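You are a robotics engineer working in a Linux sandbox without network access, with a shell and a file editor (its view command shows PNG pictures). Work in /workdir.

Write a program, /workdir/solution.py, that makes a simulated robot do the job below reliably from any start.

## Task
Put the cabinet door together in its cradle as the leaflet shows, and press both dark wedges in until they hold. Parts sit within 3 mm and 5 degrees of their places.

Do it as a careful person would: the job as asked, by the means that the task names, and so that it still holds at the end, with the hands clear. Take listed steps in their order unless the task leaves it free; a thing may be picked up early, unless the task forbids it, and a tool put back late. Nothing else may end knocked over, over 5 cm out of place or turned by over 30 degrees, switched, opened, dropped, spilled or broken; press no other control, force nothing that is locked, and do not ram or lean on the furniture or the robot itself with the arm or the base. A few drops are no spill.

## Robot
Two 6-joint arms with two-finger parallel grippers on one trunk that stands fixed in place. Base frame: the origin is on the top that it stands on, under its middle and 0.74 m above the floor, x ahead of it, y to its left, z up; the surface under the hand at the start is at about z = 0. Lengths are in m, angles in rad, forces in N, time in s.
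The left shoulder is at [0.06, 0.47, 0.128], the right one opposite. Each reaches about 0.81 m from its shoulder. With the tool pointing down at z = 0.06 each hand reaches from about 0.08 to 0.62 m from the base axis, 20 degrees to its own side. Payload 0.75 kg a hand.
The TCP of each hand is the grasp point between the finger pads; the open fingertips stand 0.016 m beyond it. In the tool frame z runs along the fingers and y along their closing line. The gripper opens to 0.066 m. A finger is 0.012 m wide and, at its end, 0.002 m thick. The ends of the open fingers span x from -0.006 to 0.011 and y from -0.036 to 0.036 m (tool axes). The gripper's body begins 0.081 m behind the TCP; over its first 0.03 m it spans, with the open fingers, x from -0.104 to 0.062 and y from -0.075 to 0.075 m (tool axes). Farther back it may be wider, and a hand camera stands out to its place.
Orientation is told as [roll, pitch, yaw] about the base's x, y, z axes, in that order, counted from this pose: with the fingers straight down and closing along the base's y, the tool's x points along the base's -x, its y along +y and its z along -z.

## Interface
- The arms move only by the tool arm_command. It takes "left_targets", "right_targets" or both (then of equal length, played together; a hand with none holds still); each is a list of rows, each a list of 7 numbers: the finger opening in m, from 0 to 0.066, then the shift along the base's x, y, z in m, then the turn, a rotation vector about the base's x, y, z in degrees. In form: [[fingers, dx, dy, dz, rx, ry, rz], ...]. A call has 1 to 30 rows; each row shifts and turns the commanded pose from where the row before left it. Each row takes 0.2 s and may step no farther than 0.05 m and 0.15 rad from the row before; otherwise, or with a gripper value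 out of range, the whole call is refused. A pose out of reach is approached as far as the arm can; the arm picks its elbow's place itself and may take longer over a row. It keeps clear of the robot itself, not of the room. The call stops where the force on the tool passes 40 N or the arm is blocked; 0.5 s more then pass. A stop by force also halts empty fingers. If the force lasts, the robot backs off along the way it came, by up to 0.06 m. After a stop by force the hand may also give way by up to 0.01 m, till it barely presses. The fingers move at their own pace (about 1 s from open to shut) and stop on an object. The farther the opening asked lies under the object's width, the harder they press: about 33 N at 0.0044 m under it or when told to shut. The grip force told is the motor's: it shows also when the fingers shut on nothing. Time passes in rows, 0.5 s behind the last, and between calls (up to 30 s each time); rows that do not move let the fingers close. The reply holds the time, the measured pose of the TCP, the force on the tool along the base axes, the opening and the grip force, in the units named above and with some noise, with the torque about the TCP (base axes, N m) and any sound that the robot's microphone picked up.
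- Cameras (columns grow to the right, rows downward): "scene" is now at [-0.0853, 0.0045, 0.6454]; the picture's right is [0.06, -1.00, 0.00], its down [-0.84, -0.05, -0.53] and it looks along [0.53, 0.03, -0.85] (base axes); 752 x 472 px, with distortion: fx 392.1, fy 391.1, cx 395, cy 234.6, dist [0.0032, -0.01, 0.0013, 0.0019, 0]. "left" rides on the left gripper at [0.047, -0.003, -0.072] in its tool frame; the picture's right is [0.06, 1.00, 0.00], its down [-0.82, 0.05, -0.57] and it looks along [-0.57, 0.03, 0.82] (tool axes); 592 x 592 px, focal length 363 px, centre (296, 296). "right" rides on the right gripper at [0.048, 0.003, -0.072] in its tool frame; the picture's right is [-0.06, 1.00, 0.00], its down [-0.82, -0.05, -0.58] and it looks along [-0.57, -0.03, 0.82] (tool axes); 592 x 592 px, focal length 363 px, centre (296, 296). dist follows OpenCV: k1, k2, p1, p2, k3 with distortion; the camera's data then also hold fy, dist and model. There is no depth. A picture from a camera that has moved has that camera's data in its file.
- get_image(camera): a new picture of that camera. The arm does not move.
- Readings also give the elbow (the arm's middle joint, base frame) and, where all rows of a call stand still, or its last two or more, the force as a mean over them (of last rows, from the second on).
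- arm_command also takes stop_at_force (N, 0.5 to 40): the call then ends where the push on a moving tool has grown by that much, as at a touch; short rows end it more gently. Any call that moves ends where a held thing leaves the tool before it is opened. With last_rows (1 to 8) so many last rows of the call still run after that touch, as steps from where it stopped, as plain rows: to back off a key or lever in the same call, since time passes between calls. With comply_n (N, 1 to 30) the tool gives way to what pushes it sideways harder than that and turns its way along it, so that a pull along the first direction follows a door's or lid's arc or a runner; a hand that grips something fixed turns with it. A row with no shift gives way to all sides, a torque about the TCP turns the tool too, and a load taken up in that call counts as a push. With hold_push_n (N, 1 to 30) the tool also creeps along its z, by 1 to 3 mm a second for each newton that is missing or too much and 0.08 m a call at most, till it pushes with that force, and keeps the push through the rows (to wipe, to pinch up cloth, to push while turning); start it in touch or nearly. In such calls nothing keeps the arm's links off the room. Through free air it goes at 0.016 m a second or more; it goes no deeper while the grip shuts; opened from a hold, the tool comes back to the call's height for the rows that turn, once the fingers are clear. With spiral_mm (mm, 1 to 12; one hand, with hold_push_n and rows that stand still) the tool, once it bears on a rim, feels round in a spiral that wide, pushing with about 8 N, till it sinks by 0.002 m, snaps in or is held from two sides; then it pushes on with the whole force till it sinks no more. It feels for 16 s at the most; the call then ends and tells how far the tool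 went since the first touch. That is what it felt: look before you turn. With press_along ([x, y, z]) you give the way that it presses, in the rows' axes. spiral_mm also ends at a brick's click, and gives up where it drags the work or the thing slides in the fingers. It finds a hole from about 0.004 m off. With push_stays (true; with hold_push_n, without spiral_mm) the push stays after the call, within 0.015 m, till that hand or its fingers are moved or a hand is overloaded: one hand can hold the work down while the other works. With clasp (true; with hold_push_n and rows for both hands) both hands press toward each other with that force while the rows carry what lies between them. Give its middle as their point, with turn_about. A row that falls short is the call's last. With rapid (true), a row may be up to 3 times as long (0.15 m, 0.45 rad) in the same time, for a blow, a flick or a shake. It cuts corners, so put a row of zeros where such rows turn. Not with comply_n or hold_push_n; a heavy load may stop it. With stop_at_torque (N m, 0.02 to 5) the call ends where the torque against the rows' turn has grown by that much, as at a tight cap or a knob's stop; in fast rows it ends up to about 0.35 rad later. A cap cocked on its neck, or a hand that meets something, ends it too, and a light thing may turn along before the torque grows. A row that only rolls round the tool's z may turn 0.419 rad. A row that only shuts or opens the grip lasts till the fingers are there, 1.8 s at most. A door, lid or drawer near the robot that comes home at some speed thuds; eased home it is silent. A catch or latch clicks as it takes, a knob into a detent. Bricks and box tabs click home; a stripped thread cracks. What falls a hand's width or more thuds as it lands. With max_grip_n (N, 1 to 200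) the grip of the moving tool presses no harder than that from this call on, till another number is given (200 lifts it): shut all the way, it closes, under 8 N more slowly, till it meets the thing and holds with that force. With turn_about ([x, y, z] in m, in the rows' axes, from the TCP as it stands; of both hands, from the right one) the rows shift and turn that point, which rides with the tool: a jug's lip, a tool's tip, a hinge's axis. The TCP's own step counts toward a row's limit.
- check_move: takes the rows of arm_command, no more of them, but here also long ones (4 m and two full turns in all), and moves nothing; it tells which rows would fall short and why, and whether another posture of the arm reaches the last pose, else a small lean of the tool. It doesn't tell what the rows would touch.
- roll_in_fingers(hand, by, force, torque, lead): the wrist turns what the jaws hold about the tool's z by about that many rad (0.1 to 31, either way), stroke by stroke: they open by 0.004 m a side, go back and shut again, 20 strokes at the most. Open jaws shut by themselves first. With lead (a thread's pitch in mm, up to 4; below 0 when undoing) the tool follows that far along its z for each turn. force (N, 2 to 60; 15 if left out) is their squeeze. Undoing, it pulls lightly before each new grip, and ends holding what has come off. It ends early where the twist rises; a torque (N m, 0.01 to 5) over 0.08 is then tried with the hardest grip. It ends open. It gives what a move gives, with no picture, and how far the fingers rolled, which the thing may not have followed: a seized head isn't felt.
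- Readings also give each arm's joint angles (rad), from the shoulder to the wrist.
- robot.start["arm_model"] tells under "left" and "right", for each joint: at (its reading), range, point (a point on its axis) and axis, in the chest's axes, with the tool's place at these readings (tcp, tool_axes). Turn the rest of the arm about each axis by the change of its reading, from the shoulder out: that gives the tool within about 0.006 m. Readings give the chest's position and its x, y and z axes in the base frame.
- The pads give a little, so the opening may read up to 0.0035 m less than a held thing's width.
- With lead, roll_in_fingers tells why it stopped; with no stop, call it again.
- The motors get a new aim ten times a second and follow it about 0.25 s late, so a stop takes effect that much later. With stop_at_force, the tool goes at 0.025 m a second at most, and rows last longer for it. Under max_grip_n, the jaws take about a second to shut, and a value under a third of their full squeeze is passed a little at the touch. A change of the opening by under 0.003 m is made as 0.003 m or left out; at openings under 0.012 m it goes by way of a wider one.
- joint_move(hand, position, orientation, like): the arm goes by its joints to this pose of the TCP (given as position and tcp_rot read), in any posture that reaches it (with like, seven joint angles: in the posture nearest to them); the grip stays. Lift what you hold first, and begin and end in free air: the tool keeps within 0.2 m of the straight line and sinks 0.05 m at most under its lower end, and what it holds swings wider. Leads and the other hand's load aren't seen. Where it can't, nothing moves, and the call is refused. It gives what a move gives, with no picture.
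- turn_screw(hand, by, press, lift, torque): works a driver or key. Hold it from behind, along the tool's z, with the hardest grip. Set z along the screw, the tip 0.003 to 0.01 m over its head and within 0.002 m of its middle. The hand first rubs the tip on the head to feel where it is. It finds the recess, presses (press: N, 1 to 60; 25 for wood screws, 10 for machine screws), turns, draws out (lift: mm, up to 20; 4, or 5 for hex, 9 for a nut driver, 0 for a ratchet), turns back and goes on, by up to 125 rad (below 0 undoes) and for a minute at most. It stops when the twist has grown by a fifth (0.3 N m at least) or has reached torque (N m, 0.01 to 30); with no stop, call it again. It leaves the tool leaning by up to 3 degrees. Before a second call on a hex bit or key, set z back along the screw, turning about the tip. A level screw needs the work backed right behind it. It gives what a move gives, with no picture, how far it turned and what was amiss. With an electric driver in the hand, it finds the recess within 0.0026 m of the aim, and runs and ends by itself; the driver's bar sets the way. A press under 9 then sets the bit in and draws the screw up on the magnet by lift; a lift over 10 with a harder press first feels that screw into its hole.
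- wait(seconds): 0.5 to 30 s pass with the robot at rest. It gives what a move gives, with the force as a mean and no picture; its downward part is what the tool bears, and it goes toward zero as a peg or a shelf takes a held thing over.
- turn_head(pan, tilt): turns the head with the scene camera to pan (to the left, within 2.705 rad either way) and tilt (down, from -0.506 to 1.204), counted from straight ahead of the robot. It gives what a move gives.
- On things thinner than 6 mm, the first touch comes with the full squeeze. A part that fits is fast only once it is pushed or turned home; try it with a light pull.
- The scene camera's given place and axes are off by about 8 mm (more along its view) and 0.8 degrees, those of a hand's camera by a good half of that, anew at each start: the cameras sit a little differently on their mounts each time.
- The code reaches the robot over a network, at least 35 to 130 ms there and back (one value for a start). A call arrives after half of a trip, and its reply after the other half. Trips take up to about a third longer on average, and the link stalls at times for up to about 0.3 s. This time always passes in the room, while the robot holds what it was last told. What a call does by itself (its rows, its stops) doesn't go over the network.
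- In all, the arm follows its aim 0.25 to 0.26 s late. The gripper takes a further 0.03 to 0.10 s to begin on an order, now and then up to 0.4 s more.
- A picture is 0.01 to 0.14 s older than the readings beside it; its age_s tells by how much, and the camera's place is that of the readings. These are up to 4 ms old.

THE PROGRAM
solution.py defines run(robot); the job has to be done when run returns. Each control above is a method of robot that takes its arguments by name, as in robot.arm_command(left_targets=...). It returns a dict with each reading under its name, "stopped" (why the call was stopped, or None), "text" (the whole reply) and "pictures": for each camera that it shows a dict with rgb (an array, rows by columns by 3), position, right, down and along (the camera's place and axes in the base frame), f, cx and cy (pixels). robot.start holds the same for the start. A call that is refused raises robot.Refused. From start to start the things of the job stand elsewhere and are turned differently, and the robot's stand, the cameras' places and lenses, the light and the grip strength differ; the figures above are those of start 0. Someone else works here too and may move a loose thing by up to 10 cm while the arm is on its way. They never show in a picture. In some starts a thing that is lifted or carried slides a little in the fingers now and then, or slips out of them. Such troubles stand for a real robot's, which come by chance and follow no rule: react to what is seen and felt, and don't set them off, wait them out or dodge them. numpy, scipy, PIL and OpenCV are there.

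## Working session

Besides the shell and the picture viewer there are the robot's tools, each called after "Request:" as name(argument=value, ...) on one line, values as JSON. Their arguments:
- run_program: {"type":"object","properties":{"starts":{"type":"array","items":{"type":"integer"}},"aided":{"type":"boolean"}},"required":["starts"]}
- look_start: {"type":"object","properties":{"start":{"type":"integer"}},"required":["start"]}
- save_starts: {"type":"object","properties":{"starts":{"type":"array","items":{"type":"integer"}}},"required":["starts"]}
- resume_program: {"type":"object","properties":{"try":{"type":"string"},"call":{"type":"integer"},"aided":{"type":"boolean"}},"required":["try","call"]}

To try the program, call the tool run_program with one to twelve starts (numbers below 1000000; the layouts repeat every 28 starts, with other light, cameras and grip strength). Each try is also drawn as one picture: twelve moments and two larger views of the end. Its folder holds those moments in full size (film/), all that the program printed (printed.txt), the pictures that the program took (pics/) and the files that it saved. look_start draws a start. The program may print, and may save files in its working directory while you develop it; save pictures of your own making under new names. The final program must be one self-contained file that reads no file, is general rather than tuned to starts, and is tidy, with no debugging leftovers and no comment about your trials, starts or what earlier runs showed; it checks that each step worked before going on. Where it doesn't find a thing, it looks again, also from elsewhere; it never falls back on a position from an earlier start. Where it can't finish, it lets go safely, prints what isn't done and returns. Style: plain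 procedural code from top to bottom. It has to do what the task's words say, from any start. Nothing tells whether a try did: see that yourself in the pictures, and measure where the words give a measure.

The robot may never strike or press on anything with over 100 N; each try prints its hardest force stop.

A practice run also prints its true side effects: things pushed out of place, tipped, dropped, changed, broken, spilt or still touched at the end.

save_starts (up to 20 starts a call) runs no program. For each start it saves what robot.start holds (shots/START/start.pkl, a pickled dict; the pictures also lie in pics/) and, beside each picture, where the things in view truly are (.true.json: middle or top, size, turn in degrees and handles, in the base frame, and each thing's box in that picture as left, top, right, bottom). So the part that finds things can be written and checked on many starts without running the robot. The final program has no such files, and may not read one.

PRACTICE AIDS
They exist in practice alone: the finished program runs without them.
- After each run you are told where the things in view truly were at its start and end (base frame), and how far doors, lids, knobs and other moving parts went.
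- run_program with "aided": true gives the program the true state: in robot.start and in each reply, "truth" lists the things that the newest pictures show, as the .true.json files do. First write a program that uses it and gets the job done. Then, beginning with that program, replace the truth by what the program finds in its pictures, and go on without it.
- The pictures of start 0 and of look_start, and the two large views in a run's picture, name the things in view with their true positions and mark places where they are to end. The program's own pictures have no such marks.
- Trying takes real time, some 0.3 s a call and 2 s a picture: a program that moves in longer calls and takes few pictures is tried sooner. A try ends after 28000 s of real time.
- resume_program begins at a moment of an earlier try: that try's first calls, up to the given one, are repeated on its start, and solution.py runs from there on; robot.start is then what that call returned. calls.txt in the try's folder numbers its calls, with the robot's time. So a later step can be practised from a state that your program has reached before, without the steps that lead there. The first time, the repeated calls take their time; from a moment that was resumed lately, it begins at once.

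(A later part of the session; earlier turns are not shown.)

```bash
cd /workdir; cp -r src v/src_035; n=$(grep -n "wedge slipped" runs/035_start196/log.txt | head -1 | cut -d: -f1); tail -n +$((n-8)) runs/035_start196/log.txt | grep -v "edge \[\|settle\|REFUSED\| -> [0-9.]*$" | cut -c1-170 | head -120; cat dev/ov.py
```

```text
 937 1018.1    steer r [0.0 0.0 42.0|0.0 0.0 0.0] miss [0.1 -0.0 0.3|-0.1 0.1 0.1] F [-0.  0. -1.]
 939 1019.2    snap scene s0.91 n220 [0.0 -0.0 -0.0|0.0 -0.0 0.0] 
 940 1019.2    snap right s0.96 n65 [0.2 -0.0 -0.3|0.0 -0.0 -0.0] 
 940 1019.2    refit wedge 2 0 939:s0.00 w0.00 n0 moved [0.0 0.0 0.0|0.0 0.0 0.0] [ 236.34 -293.23   72.25]
 940 1019.2  deliver 
 940 1019.2   put wedge 2 right seat [ 301.92 -131.98  215.5 ] cost 0.0
 942 1022.9    STOPPED joint_move stopped (right hand): the held thing left the tool; the commanded pose is now the measured one
 942 1022.9    TEXT heard: thud
 942 1022.9  TROUBLE the wedge slipped out of the hand
 946 1026.4  snap scene s0.89 n244 [-0.0 -0.0 0.0|0.0 0.0 -0.0] 
 952 1033.7  snap left s0.83 n243 [-0.1 0.0 0.0|-0.0 0.0 0.0] 
 959 1043.5  snap right s0.75 n383 [0.0 0.1 0.1|-0.0 -0.0 0.0] 
 960 1046.4  recall wedge 2
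 960 1046.4   -> False
 960 1046.4  find 
 960 1046.4   find wedge
 960 1046.4    -> score 0.94 s0.59 w0.42 n38 [ 323.98 -194.03   24.91]
 960 1046.4   -> None
 962 1050.3  snap scene s0.91 n244 [-0.0 -0.0 0.0|0.0 -0.0 0.0] 
 962 1050.3  take_one ['wedge 2']
 966 1054.6   snap right s0.79 n171 [-0.4 0.3 -0.6|0.0 -0.0 -0.0] 
 971 1060.1   snap right s0.69 n167 [0.3 0.0 -0.7|0.0 0.0 0.0] 
 971 1060.1   refit wedge 2 0 966:s0.49 w0.28 n70 moved [0.0 0.0 0.0|0.0 0.0 0.0] seat [-22.2 62.0 -190.6|3.8 -1.6 55.0]
 971 1060.1  TROUBLE the wedge is not where it was
 975 1065.1  snap scene s0.90 n244 [-0.0 -0.0 0.0|0.0 -0.0 -0.0] 
 980 1070.1  snap left s0.86 n270 [-0.2 0.2 0.0|0.0 0.0 -0.0] 
 986 1076.9  snap right s0.66 n433 [-0.0 -0.1 0.2|-0.0 0.0 0.0] 
 987 1078.8  recall wedge 2
 987 1078.8   -> False
 987 1078.8  find 
 987 1078.8   find wedge
 987 1078.8    -> score 0.91 s0.64 w0.42 n58 [ 323.78 -194.75   24.8 ]
 987 1078.8   -> None
 989 1081.5  snap scene s0.91 n244 [-0.0 -0.0 0.0|0.0 0.0 0.0] 
 989 1081.5  take_one ['wedge 2']
 989 1081.5   pick wedge 2 right clx ap[ 0.   0.4 -0.9] pin[ 0  0 17] cost 0.7
 994 1088.9    snap scene s0.89 n231 [-0.0 -0.0 0.0|0.0 -0.0 -0.0] 
 995 1088.9    snap right s0.59 n202 [0.1 0.4 0.4|0.0 0.0 0.0] 
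 995 1088.9    refit wedge 2 0 994:s0.47 w0.31 n12 995:s0.43 w0.32 n18 moved [0.0 0.0 0.0|0.0 0.0 0.0] seat [-22.0 62.7 -190.7|0.6 -3.1 -178.9]
 995 1088.9  TROUBLE the wedge is not where it was
 999 1093.3  snap scene s0.91 n244 [0.0 -0.0 -0.0|0.0 -0.0 0.0] 
1004 1098.4  snap left s0.72 n317 [-0.2 0.1 0.2|0.0 -0.0 0.1] 
1012 1108.2  snap right s0.68 n269 [-0.0 0.0 0.2|0.0 -0.0 -0.0] 
1014 1111.7  recall wedge 2
1014 1111.7   -> False
1014 1111.7  find 
1014 1111.7   find wedge
1014 1111.7    -> score 0.92 s0.76 w0.45 n43 [ 323.4  -193.05   22.43]
1014 1111.7   -> None
1016 1114.4  snap scene s0.90 n244 [-0.0 -0.0 -0.0|-0.0 0.0 0.0] 
1016 1114.4  take_one ['wedge 2']
1016 1114.4   pick wedge 2 right clx ap[ 0.   0.4 -0.9] pin[ 0 -3 19] cost 1.8
1021 1121.7    snap scene s0.90 n231 [-0.0 -0.0 -0.0|0.0 -0.0 -0.0] 
1022 1121.7    snap right s0.58 n208 [0.0 -0.0 -0.2|0.1 0.0 -0.1] 
1022 1121.7    refit wedge 2 0 1021:s0.00 w0.00 n0 1022:s0.48 w0.17 n22 moved [0.0 0.0 0.0|0.0 0.0 0.0] seat [-21.6 61.0 -193.1|1.4 0.6 -172.6]
1022 1121.7  TROUBLE the wedge is not where it was
1026 1126.1  snap scene s0.90 n244 [-0.0 -0.0 0.0|-0.0 -0.0 0.0] 
1031 1131.1  snap left s0.80 n275 [-0.2 0.1 0.1|-0.0 -0.0 -0.0] 
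1038 1140.1  snap right s0.71 n408 [0.2 0.0 0.3|-0.0 -0.0 0.0] 
1039 1143.0  recall wedge 2
1039 1143.0   -> loose
1041 1144.2  snap scene s0.91 n244 [0.0 -0.0 -0.0|0.0 0.0 0.0] 
1041 1144.2  take_one ['wedge 2']
1041 1144.2   pick wedge 2 right clx ap[ 0.   0.4 -0.9] pin[ 0 -3 19] cost 2.6
1046 1151.7    snap scene s0.91 n232 [-0.0 -0.0 -0.0|0.0 -0.0 -0.0] 
1047 1151.7    snap right s0.55 n190 [0.0 0.0 -0.2|0.1 0.0 0.0] UNFIT
1047 1151.7    refit wedge 2 0 1046:s0.00 w0.00 n0 1047:s0.59 w0.31 n24 moved [0.0 0.0 0.0|0.0 0.0 0.0] seat [-21.1 61.4 -193.0|1.1 0.8 -172.5]
1047 1151.7  TROUBLE the wedge is not where it was
1051 1156.0  snap scene s0.91 n244 [-0.0 -0.0 -0.0|-0.0 -0.0 0.0] 
1056 1161.1  snap left s0.94 n277 [0.0 0.1 0.1|0.0 0.0 -0.0] 
1064 1170.7  snap right s0.67 n332 [0.0 0.2 0.3|0.0 -0.0 0.0] 
1066 1173.8  recall wedge 2
1066 1173.8   -> loose
1068 1175.1  snap scene s0.91 n244 [0.0 0.0 -0.0|0.0 0.0 0.0] 
1068 1175.1  take_one ['wedge 2']
1074 1181.3   snap right s0.91 n270 [0.1 -0.1 0.1|0.1 0.0 -0.0] 
1080 1188.4   snap right s0.80 n291 [0.3 0.0 0.1|0.0 -0.0 0.1] 
1080 1188.4   refit wedge 2 1 1074:s0.86 w0.67 n105 moved [-0.1 0.3 -0.1|0.3 -0.4 -0.8] seat [-21.8 60.7 -191.8|-10.4 179.1 0.2]
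1080 1188.4   pick wedge 2 right clx ap[ 0.  -0.4  0.9] pin[  0   3 -14] cost 5.0
1084 1194.3    snap scene s0.91 n231 [-0.0 -0.0 0.0|0.0 -0.0 -0.0] 
1085 1194.3    snap right s0.57 n199 [-0.0 0.0 0.0|0.0 0.0 -0.0] 
1085 1194.3    refit wedge 2 0 1084:s0.00 w0.00 n0 1085:s0.33 w0.38 n12 moved [0.0 0.0 0.0|0.0 0.0 0.0] seat [-21.8 60.7 -191.8|-10.4 179.1 0.2]
1085 1194.3  TROUBLE the wedge is not where it was
1089 1198.6  snap scene s0.89 n244 [0.0 -0.0 -0.0|-0.0 0.0 0.0] 
1095 1204.8  snap left s0.94 n321 [-0.2 0.2 -0.1|0.0 0.0 -0.0] 
1103 1214.0  snap right s0.71 n389 [0.2 -0.0 0.3|-0.0 -0.0 0.1] 
1104 1215.7  recall wedge 2
1104 1215.7   -> loose
1106 1216.9  snap scene s0.91 n244 [0.0 -0.0 -0.0|0.0 0.0 0.0] 
1106 1216.9  take_one ['wedge 2']
1111 1221.8   snap right s0.80 n179 [0.1 -0.1 -0.3|0.1 0.0 -0.0] 
1115 1226.7   snap right s0.81 n399 [0.1 0.1 0.4|0.0 -0.0 0.0] 
1115 1226.7   refit wedge 2 1 1111:s0.86 w0.61 n127 moved [-0.4 -0.2 1.7|0.2 -0.1 8.4] seat [-21.3 61.0 -191.5|-23.6 178.0 -0.9]
1115 1226.7   plan_tweeze wedge 2
1115 1226.7    -> w9 o22 cost -3.7
1115 1226.7   pick wedge 2 right cly ap[-0.3 -0.2  0.9] pin[  0   2 -21] cost -3.7
1122 1240.6    snap scene s0.92 n227 [-0.0 -0.0 0.0|0.0 -0.0 -0.0] 
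1123 1240.6    snap right s0.69 n141 [0.4 -0.3 -0.3|0.1 0.0 0.0] 
1123 1240.6    refit wedge 2 0 1122:s0.00 w0.00 n0 1123:s0.57 w0.37 n44 moved [0.0 0.0 0.0|0.0 0.0 0.0] seat [-21.3 61.0 -191.5|-23.6 178.0 -0.9]
1123 1240.6  TROUBLE the wedge is not where it was
1128 1247.2  snap scene s0.90 n244 [0.0 0.0 -0.0|0.0 0.0 0.0] 
1133 1252.8  snap left s0.96 n264 [0.1 0.0 0.1|0.0 -0.0 -0.0] 
1140 1261.9  snap right s0.77 n300 [0.1 0.1 0.3|0.0 -0.0 -0.0] 
1141 1264.1  recall wedge 2
1141 1264.1   -> loose
1143 1265.3  snap scene s0.91 n244 [0.0 -0.0 -0.0|0.0 -0.0 0.0] 
1143 1265.3  take_one ['wedge 2']
1147 1269.5   snap right s0.84 n262 [-0.1 0.2 -0.2|-0.0 -0.0 -0.0] 
1150 1273.3   snap right s0.86 n300 [-0.0 -0.1 0.2|-0.0 0.0 -0.1] 
1150 1273.3   refit wedge 2 1 1147:s0.93 w0.52 n79 moved [0.2 -0.3 -1.3|-0.1 -0.1 -3.4] seat [-22.0 60.8 -192.9|-18.2 178.6 -0.9]
1150 1273.3   plan_tweeze wedge 2
1150 1273.3    -> w7 o20 cost -4.0
1150 1273.3   pick wedge 2 right clx ap[-0.1 -0.2  1. ] pin[  1  -1 -15] cost -4.0
1155 1283.9    snap scene s0.92 n233 [-0.0 -0.0 0.0|-0.0 -0.0 -0.0] 
1156 1283.9    snap right s0.79 n175 [-0.4 -0.2 -0.2|0.0 -0.0 -0.0] 
1156 1283.9    refit wedge 2 1 1155:s0.00 w0.00 n0 1156:s0.57 w0.44 n44 moved [-0.4 0.7 0.7|-0.1 -0.4 -0.0] seat [-21.6 60.1 -192.2|-18.2 178.9 -0.6]
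1156 1283.9    close_on 
1157 1285.3      steer r [-1.7 3.1 -15.6|-0.1 -0.4 0.1] miss [-0.7 0.0 0.3|0.1 0.5 -0.1] F [0. 0. 1.]
1159 1287.0     steer r [0.4 1.1 -7.5|-0.1 -0.0 -0.1] miss [-1.3 -0.9 -1.8|-0.1 0.1 0.2] F [-1. -0.  1.]
1160 1287.8     steer r [0.4 2.5 -8.0|0.1 -0.1 -0.2] miss [-1.7 -1.2 -0.6|-0.1 0.0 0.0] F [0. 0. 1.]
# overlay: python dev/ov.py RUN thing n1 n2 ... [-z scale] : crops round the thing with edge samples
exec(open('/workdir/dev/lib.py').read())
from PIL import Image
def load_view(run,n,L=None):
    L=L or pickle.load(open(f'/workdir/runs/{run}/log.pkl','rb'))
    v=dict([v for v in L['views'] if v['n']==n][0])
    fs=sorted(glob.glob(f'/workdir/runs/{run}/pics/[0-9]*_*.png'),key=lambda f:int(os.path.basename(f).split('_')[0]))
    fs=[f for f in fs if not os.path.basename(f).startswith('000')]
    f=fs[[u['n'] for u in L['views']].index(n)+len(fs)-len(L['views'])]
    j=json.load(open(f[:-4]+'.json'));j['rgb']=np.array(Image.open(f).convert('RGB'))
    v['image']=view_of(j)['image'];v['robot']=[(SHAPES[k],T) for k,T in v['robot']];return v
if __name__=='__main__':
    run,name=sys.argv[1:3];ims=[];L=pickle.load(open(f'/workdir/runs/{run}/log.pkl','rb'))
    for n in [int(a) for a in sys.argv[3:] if a[0]!='-']:
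        v=load_view(run,n,L);job={'things':v['things']}
        if name=='all': im=dots(v,bodies_of(job),range(len(bodies_of(job))));ims.append(im);continue
        t=v['things'][name];B=[(SHAPES[t['kind']],t['pose'])]+bodies_of(job,name)
        px,d=project(v,apply(t['pose'],B[0][0]['points']));px=np.clip(px[d>.02],0,v['size']-1)
        c=(px.min(0)+px.max(0))/2;r=max(np.ptp(px,axis=0).max()/2+15,40);s=240/r
        S=max(1,int(np.ceil(s)));im=dots(v,B,[0],S) if '-raw' not in sys.argv else cv2.resize(np.clip(v['image'],0,255).astype(np.uint8),None,fx=S,fy=S,interpolation=cv2.INTER_CUBIC)
        im=cv2.warpAffine(im,np.array([[s/S,0,240-s*c[0]],[0,s/S,240-s*c[1]]]),(480,480));ims.append(im)
    grid(ims,min(len(ims),3))
```

```bash
cd /workdir; export OMP_NUM_THREADS=1 OPENBLAS_NUM_THREADS=1; tail -22 runs/035_start196/log.txt | cut -c1-170; python3 dev/ov.py 035_start196 "wedge 2" 966 971 995 1022 1047 1074 1085 1111 1123 1147 1156 1150
```

```text
1159 1287.0     steer r [0.4 1.1 -7.5|-0.1 -0.0 -0.1] miss [-1.3 -0.9 -1.8|-0.1 0.1 0.2] F [-1. -0.  1.]
1160 1287.8     steer r [0.4 2.5 -8.0|0.1 -0.1 -0.2] miss [-1.7 -1.2 -0.6|-0.1 0.0 0.0] F [0. 0. 1.]
1161 1288.5     steer r [0.8 2.8 -9.2|0.1 -0.0 -0.0] miss [-2.1 -1.4 -1.9|-0.2 0.2 -0.1] F [0. 0. 1.]
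1161 1288.5     settle 
1162 1289.5      edge [[-2.1, -1.4, -1.9]] -> [[-1.3, -0.9, -2.3]] F [ 1.  0. -3.]
1163 1290.4      edge [[-1.3, -0.9, -2.3]] -> [[0.2, -1.2, -0.6]] F [ 1. -2. -3.]
1164 1291.5      edge [[0.2, -1.2, -0.6]] -> [[0.2, -1.2, -0.5]] F [ 0. -2. -2.]
1164 1291.5      -> 1.3
1166 1293.7     -> width 0.0063
1167 1295.2    steer r [0.0 0.0 42.0|0.0 0.0 0.0] miss [-0.7 -0.5 -1.1|0.1 -0.3 -0.1] F [ 0. -1. -2.]
1169 1296.2    snap scene s0.93 n229 [-0.0 0.0 0.0|0.0 -0.0 -0.0] 
1170 1296.2    snap right s0.64 n146 [-0.1 -0.3 -0.1|0.0 -0.0 -0.0] 
1170 1296.2    refit wedge 2 0 1169:s0.00 w0.00 n0 moved [0.0 0.0 0.0|0.0 0.0 0.0] seat [-19.9 60.7 -151.1|10.5 174.3 -0.4]
1170 1296.2   set_down 
1174 1332.9    settle 
1175 1334.3     steer r [-2.3 -1.6 -35.2|-0.6 0.6 0.3] miss [0.2 -1.3 -1.0|-0.1 -0.1 0.1] F [1. 1. 0.]
1176 1335.2     edge [[0.2, -1.3, -1.0]] -> [[-0.9, -1.0, -0.2]] F [ 0.  1. -1.]
1176 1335.2     -> 1.4
1177 1336.2    steer r [0.9 1.0 -10.7|0.1 -0.3 0.2] miss [-0.2 0.1 1.8|-0.2 0.2 0.2] F [-1. -1.  4.]
1179 1338.9    steer r [23.5 29.0 25.1|0.0 0.0 0.0] miss [-0.7 0.5 -1.3|-0.6 0.1 0.1] F [-1. -2.  1.]
1179 1338.9  TROUBLE the wedge is not where it was
1182 1342.9  end
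```

View /workdir/v/a.png

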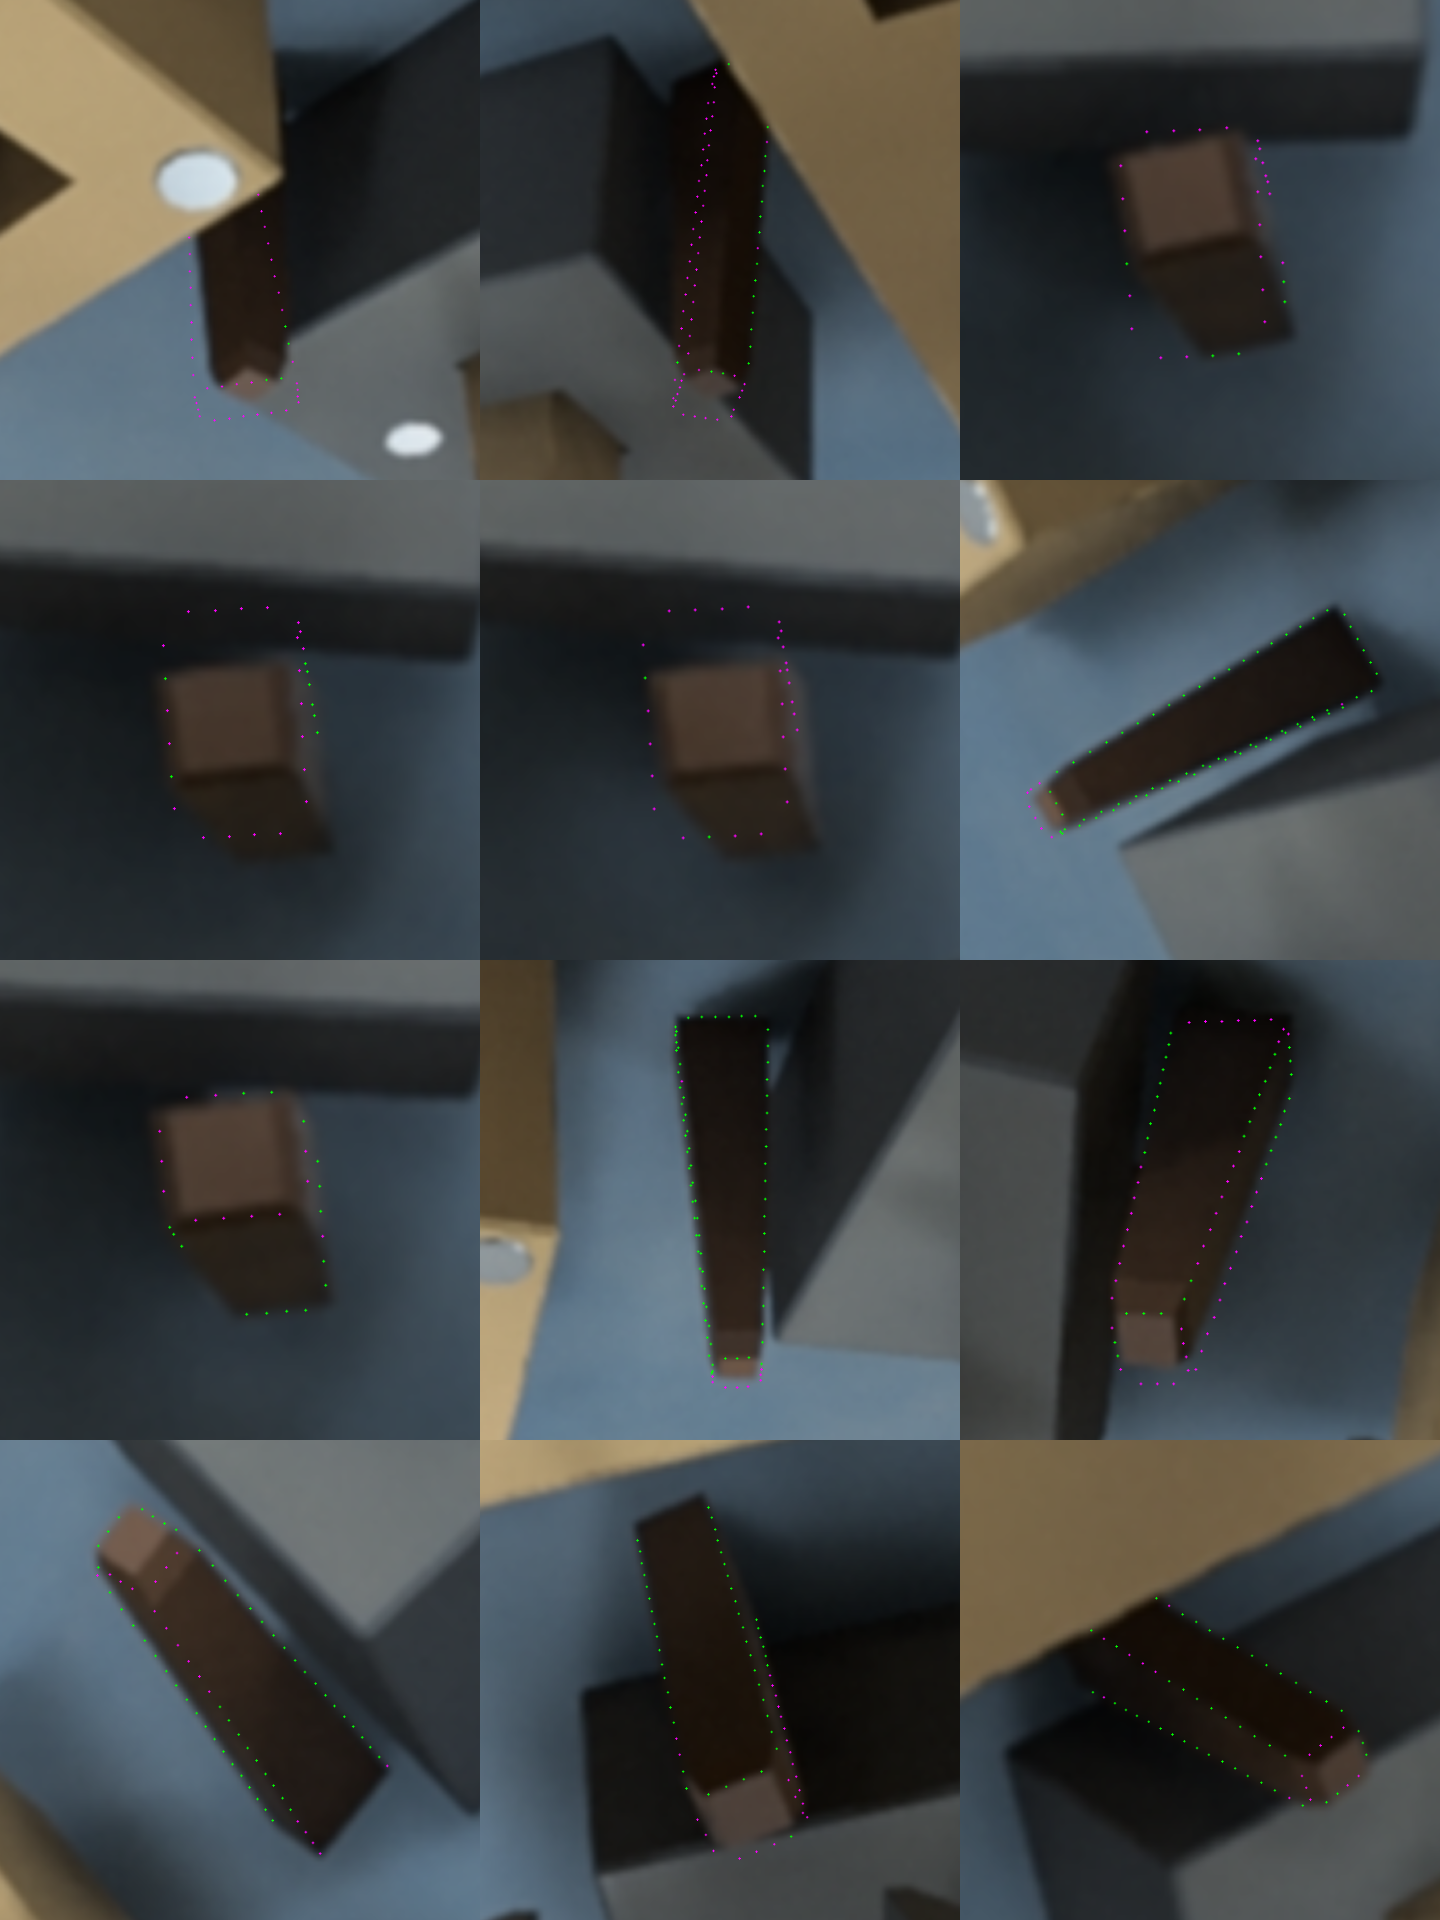

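```bash
cd /workdir; wc -l src/*.py; cat src/i_job.py
```

```text
    82 src/a_base.py
   107 src/b_kin.py
   166 src/c_shapes.py
   423 src/d_see.py
   195 src/e_plan.py
   389 src/f_move.py
   227 src/g_find.py
   595 src/h_carry.py
   417 src/i_job.py
  2601 total
# ---------------------------------------------------------------- putting parts in

def plan_put(job, arm):
    """The best seat for the part as it is held now, or None."""
    kind = job["things"][arm["held"]]["kind"]
    flips = np.array(SYMMETRIES[kind])
    plans = []
    for seat in seats_for(job, kind):
        index, joints, cost = seat_holds(job, arm, arm["held"], seat, flips @ inverse(arm["grip"]), arm["width"])
        plans += [{"cost": cost[k], "seat": seat, "flip": flips[index[k]], "joints": joints[k]}
                  for k in range(len(index))]
    return min(plans, key=lambda plan: plan["cost"] + 3 * length(plan["seat"][:3, 3] - SHOULDER[arm["hand"]])
               * (kind == "wedge"), default=None)


def watch(job, arm, name, frame, points, keep_off, earlier=()):
    """Takes the free hand to where its camera best adds to the scene camera and earlier views in placing a part."""
    body, others, marks = (SHAPES[job["things"][name]["kind"]], frame), bodies_of(job, name), jig_points(job)
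    scene = {**job["scene lens"], "pose": job["scene"][0], "robot": arm_bodies(job["arms"][OTHER[arm["hand"]]])}
    known = np.linalg.inv(spread_of(0.003, 0.03)) + sum(sharpness(view, body, others) for view in (scene, *earlier)) / 4
    points = apply(frame, points)
    carries = np.array([carried_to(frame[:3, 3], point)[:3] for point in points])

    def liking(view, joints):
        doubt = carries @ np.linalg.inv(known + sharpness(view, body, others)) @ np.swapaxes(carries, 1, 2)
        blur = np.einsum("nii,i->", doubt, [1, 1, 0.2]) / len(points) + 0.0002 ** 2
        return 0.5 * showing(view, marks, bodies_of(job)).mean() - 0.6 * np.log(blur)

    around = np.vstack([points + offset for offset in job["rng"].normal(size=(16, 3)) * [0.006, 0.008, 0.006]])
    for near in 0.4 * np.ptp(around, axis=0).max() + np.array([0.13, 0.22, 0.33]):
        views = look_at(job, arm, around + [0, 0, 0.012], (near, near + 0.11), liking, [name], keep_off)
        if views:
            break
    return views


def tips_of(thing):
    """How far each of the part's leading points is from its place in the door, along the seat's axes."""
    tips = np.array(FITS[thing["kind"]]["tips"])
    return apply(inverse(thing["seat"]) @ thing["pose"], tips) - tips


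def height_of(thing):
    return tips_of(thing)[:, 2]


def astray(thing):
    return np.abs(tips_of(thing)[:, :2]).max()


def line_up(job, arm, watcher, rim):
    """Brings the held part's leading points just over a rim that they have to pass."""
    thing = job["things"][arm["held"]]
    fit = FITS[thing["kind"]]
    for _ in range(4):
        if hand_room(job, arm, fit["release"], arm["width"]) < -0.001:
            raise RuntimeError(f"the {thing['kind']} has turned too far in the hand")
        settle(job, arm, thing["seat"] @ shift(z=rim + 0.004) @ inverse(arm["grip"]),
               apply(arm["grip"], fit["tips"]), (1, 1, 0.3))
        before = tips_of(thing)
        measure_held(job, arm, pictures(job, watcher["hand"], "scene"))
        if np.abs(before - tips_of(thing)).max() < 0.001:
            return


def wiggle(job, arm, thing, height, radius):
    """Moves the part round in small circles while it bears lightly on what has stopped it."""
    twist = radius / PITCH if thing["kind"] == "upper stile" else 0
    circles = [shift(radius * np.cos(angle) * (not twist or angle < 7), radius * np.sin(angle), height)
               @ turn(z=twist * np.cos(angle) * (angle > 7)) for angle in np.arange(17) * np.pi / 4]
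    follow(job, arm, thing["seat"] @ np.array([*circles, shift(z=height)]) @ inverse(arm["grip"]))


def lower(job, arm, thing, stop, radius):
    """Lowers the lined-up part to this height. Where it catches or is turned aside, it ends after a wiggle."""
    fit = FITS[thing["kind"]]
    height, stalls = height_of(thing).mean(), 0
    while height > stop + 0.001 and stalls < 3:
        near_rim = any(-0.006 < height - rim < 0.012 for rim in fit["rims"])
        aim = max(height - (0.005 if near_rim else 0.01), stop - 0.002)
        edge_toward(job, arm, thing["seat"] @ shift(z=aim) @ inverse(arm["grip"]), apply(arm["grip"], fit["tips"]),
                    (1, 1, 0.7), False)
        if height - height_of(thing).mean() < 0.3 * (height - aim) or astray(thing) > 0.004:
            if height > stop + 0.003:
                return wiggle(job, arm, thing, max(aim, height - 0.007), radius)
            stalls += 1
        height = height_of(thing).mean()


def pass_rim(job, arm, watcher, rim):
    """Takes a panel just past a rim. A corner that catches turns it in the hand; then it is lifted and set aside."""
    thing = job["things"][arm["held"]]
    for _ in range(5):
        lower(job, arm, thing, rim - 0.004, 0.0017)
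        measure_held(job, arm, pictures(job, watcher["hand"], "scene"))
        heights = height_of(thing)
        if heights.max() < rim - 0.001:
            return True
        line_up(job, arm, watcher, max(rim, heights.max()))
        arm["grip"] = arm["grip"] @ shift(y=np.clip(0.3 * (heights[1] - heights[0]), -0.0008, 0.0008))
    return False


def ease_in(job, arm, watcher):
    """Lowers the part to where it is checked, and looks at it after each catch. Gives True if it is in its slot."""
    thing = job["things"][arm["held"]]
    check, rims = FITS[thing["kind"]]["check"], FITS[thing["kind"]]["rims"]
    if thing["kind"] == "panel" and not all(pass_rim(job, arm, watcher, rim) for rim in rims[:2]):
        return False
    for radius in (0.0017, 0.0023, 0.0029, 0.0029, 0.0017):
        lower(job, arm, thing, check, radius)
        measure_held(job, arm, pictures(job, watcher["hand"], "scene"))
        if length(difference(thing["pose"], thing["seat"])[3:]) > 0.12 or astray(thing) > 0.008:
            break
        if height_of(thing).max() < check + 0.005:
            return True
        if height_of(thing).min() > rims[0] - 0.0015:
            line_up(job, arm, watcher, rims[0])
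    return False


def hand_room(job, arm, height, opening):
    """The clearance that the arm would have with its part at this height over the seat."""
    tool = job["things"][arm["held"]]["seat"] @ shift(z=height) @ inverse(arm["grip"])
    joints = postures(arm["hand"], tool, arm["errors"])[int(arm["joints"][4] < 0)]
    return room_for(arm, joints, bodies_of(job, arm["held"]), opening)[0] if np.isfinite(joints).all() else -1


def lowest_free(job, arm):
    """How low the held part can be taken before the hand comes too near the door."""
    height = FITS[job["things"][arm["held"]]["kind"]]["release"]
    while height > 0.005 and hand_room(job, arm, height - 0.002, arm["width"] + SLACK) > 0.003:
        height -= 0.002
    return height


def draw_out(job, arm):
    """Lifts the held part straight up if it stands in the door."""
    thing = job["things"][arm["held"]]
    corners = np.vstack(SHAPES[thing["kind"]]["solids"])
    for seat in seats_for(job, thing["kind"]):
        height = apply(thing["pose"], corners)[:, 2].min() - apply(seat, corners)[:, 2].min()
        rise = FITS[thing["kind"]]["rims"][0] + HOVER - height
        if length(thing["pose"][:2, 3] - seat[:2, 3]) < 0.02 and 0.008 < rise < 0.2:
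            steer(job, arm, shift(z=rise) @ tool_of(arm))


def put(job, arm, plan):
    """Lines the held part up over its seat, lowers it in and lets go."""
    name, watcher = arm["held"], job["arms"][OTHER[arm["hand"]]]
    thing, seat = job["things"][name], plan["seat"]
    fit = FITS[thing["kind"]]
    arm["grip"] = arm["grip"] @ plan["flip"]
    thing["seat"] = seat
    park(job, watcher)
    travel(job, arm, plan["joints"][-1])
    swept, views = [body for at in plan["joints"] for body in arm_bodies(arm, at)], []
    for _ in range(3):
        planned = thing["pose"]
        views = watch(job, watcher, name, planned, fit["tips"], swept, views)
        measure_held(job, arm, pictures(job, arm["hand"]), views + pictures(job, "scene"))
        check_unmoved(thing, planned, inverse(arm["grip"]), 2)
        line_up(job, arm, watcher, fit["rims"][0])
        if ease_in(job, arm, watcher):
            break
        draw_out(job, arm)
    else:
        arm["failed"].append(seat @ shift(z=fit["release"]) @ inverse(arm["grip"]))
        raise RuntimeError(f"the {thing['kind']} doesn't go in")
    thing["pose"] = seat @ shift(z=height_of(thing).mean())
    arm["grip"] = inverse(tool_of(arm)) @ thing["pose"]
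    lower(job, arm, thing, lowest_free(job, arm), 0.0012)
    arm["held"] = None
    thing.update(state="placed", pushes=0, puts=thing["puts"] + 1, pose=seat @ shift(z=height_of(thing).mean() / 2))
    set_fingers(job, arm, widest(arm, plan["joints"][:2], arm["width"], bodies_of(job, name)))
    back_off(job, arm)
    check_placed(job, name, pictures(job, *HANDS, "scene"))


def check_placed(job, name, views):
    """Measures how high a part stands in the door. One that has left its slot counts as loose again."""
    thing = job["things"][name]
    thing["pose"] = thing["seat"] @ shift(z=max(height_of(thing).mean(), 0))
    doubt = own_spread(thing["seat"], np.array([0.0005, 0.0007, 0.003]), np.array([0.015, 0.005, 0.005]))
    if refit(job, name, [[view for view in views if view.get("fitted")]], doubt) < 1:
        thing["misses"] += 1
        lose(job, name)
    if not in_slot(thing):
        thing["state"] = "loose"
        raise RuntimeError(f"the {thing['kind']} stands askew")


def push_home(job, name):
    """Presses on the top of a placed part, on the side that stands higher, with the shut fingertips."""
    thing = job["things"][name]
    fit = FITS[thing["kind"]]
    side = np.sign(fit["tips"][height_of(thing).argmax()][1])
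    top = np.r_[0, fit["push"][0] * side, SHAPES[thing["kind"]]["high"][2]]
    thing["pushes"] += 1
    plan = cheapest(touches(job, name, pose(thing["seat"][:3, :3], apply(thing["pose"], top)), np.zeros(3), STEEP))
    if not plan:
        raise RuntimeError(f"the {thing['kind']} can't be reached from above")
    arm, watcher = plan["arm"], job["arms"][OTHER[plan["arm"]["hand"]]]
    park(job, watcher)
    set_fingers(job, arm, 0)
    travel(job, arm, plan["joints"][0])
    swept = [body for at in plan["joints"] for body in arm_bodies(arm, at)]
    views = watch(job, watcher, name, thing["pose"], [top], swept)
    check_placed(job, name, views + pictures(job, arm["hand"], "scene"))
    touch, job["pressed"] = pose(thing["seat"][:3, :3], apply(thing["pose"], top)) @ plan["tool"], thing
    try:
        feel_down(job, arm, touch, height_of(thing).max() + 0.003)
        for share in (0.5, 0.7, 0.9, 1, 1, 0.3):
            if thing["kind"] == "wedge" and not thing["fast"]:
                top[1] -= 0.0008        # it only snaps fast if its head doesn't lean outward
            press(job, arm, thing["seat"] @ shift(*top) @ plan["tool"], fit["push"][1] * share)
    finally:
        steer(job, arm, shift(z=BACK_OFF) @ touch)
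    if not thing["fast"]:
        thing["pose"] = shift(z=-height_of(thing).mean() / 2) @ thing["pose"]
        check_placed(job, name, pictures(job, *HANDS, "scene"))


def seated(thing):
    """Whether the part is down in its seat, and a wedge also has snapped fast."""
    if thing["state"] != "placed" or thing["kind"] == "wedge":
        return thing["state"] == "placed" and thing["fast"] and height_of(thing).max() < 0.0035
    return height_of(thing).mean() < 0.0025 and height_of(thing).max() < 0.0035


# ---------------------------------------------------------------- the job

STEPS = [["rail 1", "rail 2", "rail 3"], ["panel 1", "panel 2"], ["upper stile"], ["wedge 1", "wedge 2"]]
PUSHES = 2              # on a part that stands proud, before it is taken out and put in anew
ROUNDS = 70             # of work on the door, of which about 22 are needed if nothing goes wrong


def lying_on(job, name):
    """The loose things that would be lifted along with this one."""
    thing = job["things"][name]
    points = apply(thing["pose"], SHAPES[thing["kind"]]["points"])
    lifted = np.vstack([points + [0, 0, lift] for lift in (0.008, 0.02, 0.035)])
    return [other for other, loose in job["things"].items()
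            if other != name and loose["state"] == "loose" and loose["pose"][2, 3] > thing["pose"][2, 3] - 0.005
            and loose["kind"] in RAILS and within(SHAPES["rail"], apply(inverse(loose["pose"]), lifted), -0.002).any()]


def hemmed_in(job, name):
    """Whether the growing door would keep the hands from taking this part well."""
    thing = job["things"][name]
    tools, widths, costs = GRASPS[thing["kind"]]
    around, least = bodies_of(job, *(other for other in LOOSE if other != "leaflet")), []
    for bodies in (around, around + door_to_come(job, thing["kind"])):
        found = [holds(arm, thing["pose"] @ tools, widths + SLACK, lift_for(thing), bodies)
                 for arm in job["arms"].values()]
        least.append(min((cost + costs[index]).min(initial=9) for index, _, cost in found))
    return least[1] > least[0] + 0.4


def in_the_way(job):
    """Whether the upper stile should be moved aside now, before the door grows beside it."""
    stile = job["things"]["upper stile"]
    return stile["moves"] < 2 and not lying_on(job, "upper stile") and hemmed_in(job, "upper stile")


def take_one(job, names):
    """Picks up one of the named parts: the uppermost first, and before others one that the door would hem in."""
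    things = job["things"]
    order = sorted(names, key=lambda name: 0.01 * things[name]["misses"] + len(lying_on(job, name))
                   - things[name]["pose"][2, 3] - 0.03 * (things[name]["kind"] in RAILS and hemmed_in(job, name)))
    for name in order:
        if things[name]["kind"] == "wedge" and things[name]["tumbled"]:
            read_taper(job, name)
        lying = things[name]["pose"][2, 3] < 0.025
        plan = not (lying and things[name]["misses"] > 2) and plan_pick(job, name)
        if plan:
            return pick(job, name, plan)
        plan = things[name]["kind"] == "wedge" and plan_tweeze(job, name)
        if plan:
            pick(job, name, plan)
            things[name]["tumbled"] = True
            return set_down(job, plan["arm"])
        plan = things[name]["misses"] < 5 and plan_scoop(job, name)
        if plan:
            return scoop(job, name, plan)
    drag(job, min(order, key=lambda name: things[name]["moves"] // 2))


def deliver(job, arm):
    """Puts the held part into the door, after handing it over where this hold won't do."""
    name, thing = arm["held"], job["things"][arm["held"]]
    thing["tries"] += 1
    if thing["tries"] > 7:
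        let_go(job, arm)
    draw_out(job, arm)
    if thing["tries"] > 4:
        thing.update(kind=LOOSE.get(name, thing["kind"]), tumbled=True)
        return set_down(job, arm)
    if thing["kind"] == "rail" or (thing["kind"] == "upper stile" and thing["tumbled"]):
        read_grooves(job, arm)
    for _ in range(5):
        taker = job["arms"][OTHER[arm["hand"]]]
        plan = plan_put(job, arm)
        if plan and plan["cost"] < HAND_OVER:
            return put(job, arm, plan)
        better = plan_hand_over(job, arm, good_grasps(job, taker, name))
        if plan and not better:
            return put(job, arm, plan)
        if not better and thing["kind"] != "wedge":
            better = plan_hand_over(job, arm, GRASPS[thing["kind"]])
        if not better:
            break
        hand_over(job, arm, better)
        arm = taker
    set_down(job, arm)
    raise RuntimeError(f"no hold was found with which the {thing['kind']} can be put in")


def plan_relay(job, name, waiting):
    """How to take a wedge on from its slot to the other one, where the next wedge would be hard to bring."""
    thing = job["things"][name]
    if thing["kind"] != "wedge" or thing["pushes"] or not waiting:
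        return None
    taken, free, stock = (frame[:3, 3] for frame in (thing["seat"], seats_for(job, "wedge")[0],
                                                     job["things"][waiting[0]]["pose"]))
    if length(free - stock) < length(taken - stock):
        return None
    onward = plan_pick(job, name, hands=[min(HANDS, key=lambda hand: length(SHOULDER[hand] - free))])
    direct = plan_pick(job, waiting[0])
    return onward if onward and not (direct and direct["cost"] < onward["cost"] + 0.4) else None


def unfinished(thing):
    """Whether there is still something to be tried with this part."""
    tried_all = thing["state"] == "placed" and thing["pushes"] >= PUSHES and thing["puts"] >= 4
    return not (seated(thing) or thing["fast"] or tried_all)


def build_door(job):
    """Does the next thing toward the finished door. Gives True once there is nothing more to do."""
    things = job["things"]
    holder = next((arm for arm in job["arms"].values() if arm["held"]), None)
    if not holder and any(thing["state"] == "lost" for thing in things.values()):
        check_loose(job)
    step = next((names for names in STEPS if any(unfinished(things[name]) for name in names)), [])
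    proud = [name for name in step if things[name]["state"] == "placed" and unfinished(things[name])]
    waiting = [name for name in step if things[name]["state"] != "placed"]
    if holder and holder["held"] not in step:
        set_down(job, holder)
    elif holder:
        deliver(job, holder)
    elif proud and things[proud[0]]["pushes"] >= PUSHES:
        things[proud[0]]["state"] = "loose"
    elif proud:
        relay = plan_relay(job, proud[0], waiting)
        if relay:
            park(job, job["arms"][OTHER[relay["arm"]["hand"]]])
            pick(job, proud[0], relay)
        else:
            push_home(job, proud[0])
    elif waiting:
        if check_loose(job):
            return False
        aside = things["upper stile"]["state"] == "loose" and "upper stile" not in step and in_the_way(job)
        plan = aside and plan_pick(job, "upper stile", onward=False)
        if plan:
            pick(job, "upper stile", plan)
        else:
            take_one(job, waiting)
    return not (holder or step) and not check_loose(job)


def clear_hands(job):
    for arm in job["arms"].values():
        if arm["held"]:
            draw_out(job, arm)
            set_down(job, arm)
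    for arm in job["arms"].values():
        park(job, arm)
    return True


def recover(job):
    """Opens fingers that have shut on something by chance, and measures a held part anew after a knock."""
    for arm in job["arms"].values():
        if not arm["held"] and arm["opening"] == 0 and arm["width"] > 0.003:
            set_fingers(job, arm, arm["width"] + 0.012)
        if arm.pop("knocked", False) and arm["held"]:
            measure_held(job, arm, *singly(job, "scene", arm["hand"]))


def persist(job, step, most):
    """Repeats a step until it tells that its work is done. Gives up if one trouble comes again and again."""
    troubles = []
    for _ in range(most):
        try:
            recover(job)
            if step(job):
                return True
            troubles = []
        except RuntimeError as trouble:
            print(f"Trouble: {trouble}.")
            troubles.append(str(trouble))
            if troubles[-7:].count(troubles[-1]) == 7:
                break
    return False


def run(robot):
    job = begin(robot)
    if persist(job, find_jig, 3) and persist(job, survey, 3):
        persist(job, build_door, ROUNDS)
    clear = persist(job, clear_hands, 5)
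    missing = [name for name in sum(STEPS, []) if name not in job["things"] or not seated(job["things"][name])]
    print(f"Not done: {', '.join(missing)}." if missing else "The door is together and both wedges hold.")
    if not clear:
        print("Not done: taking the hands clear.")
```

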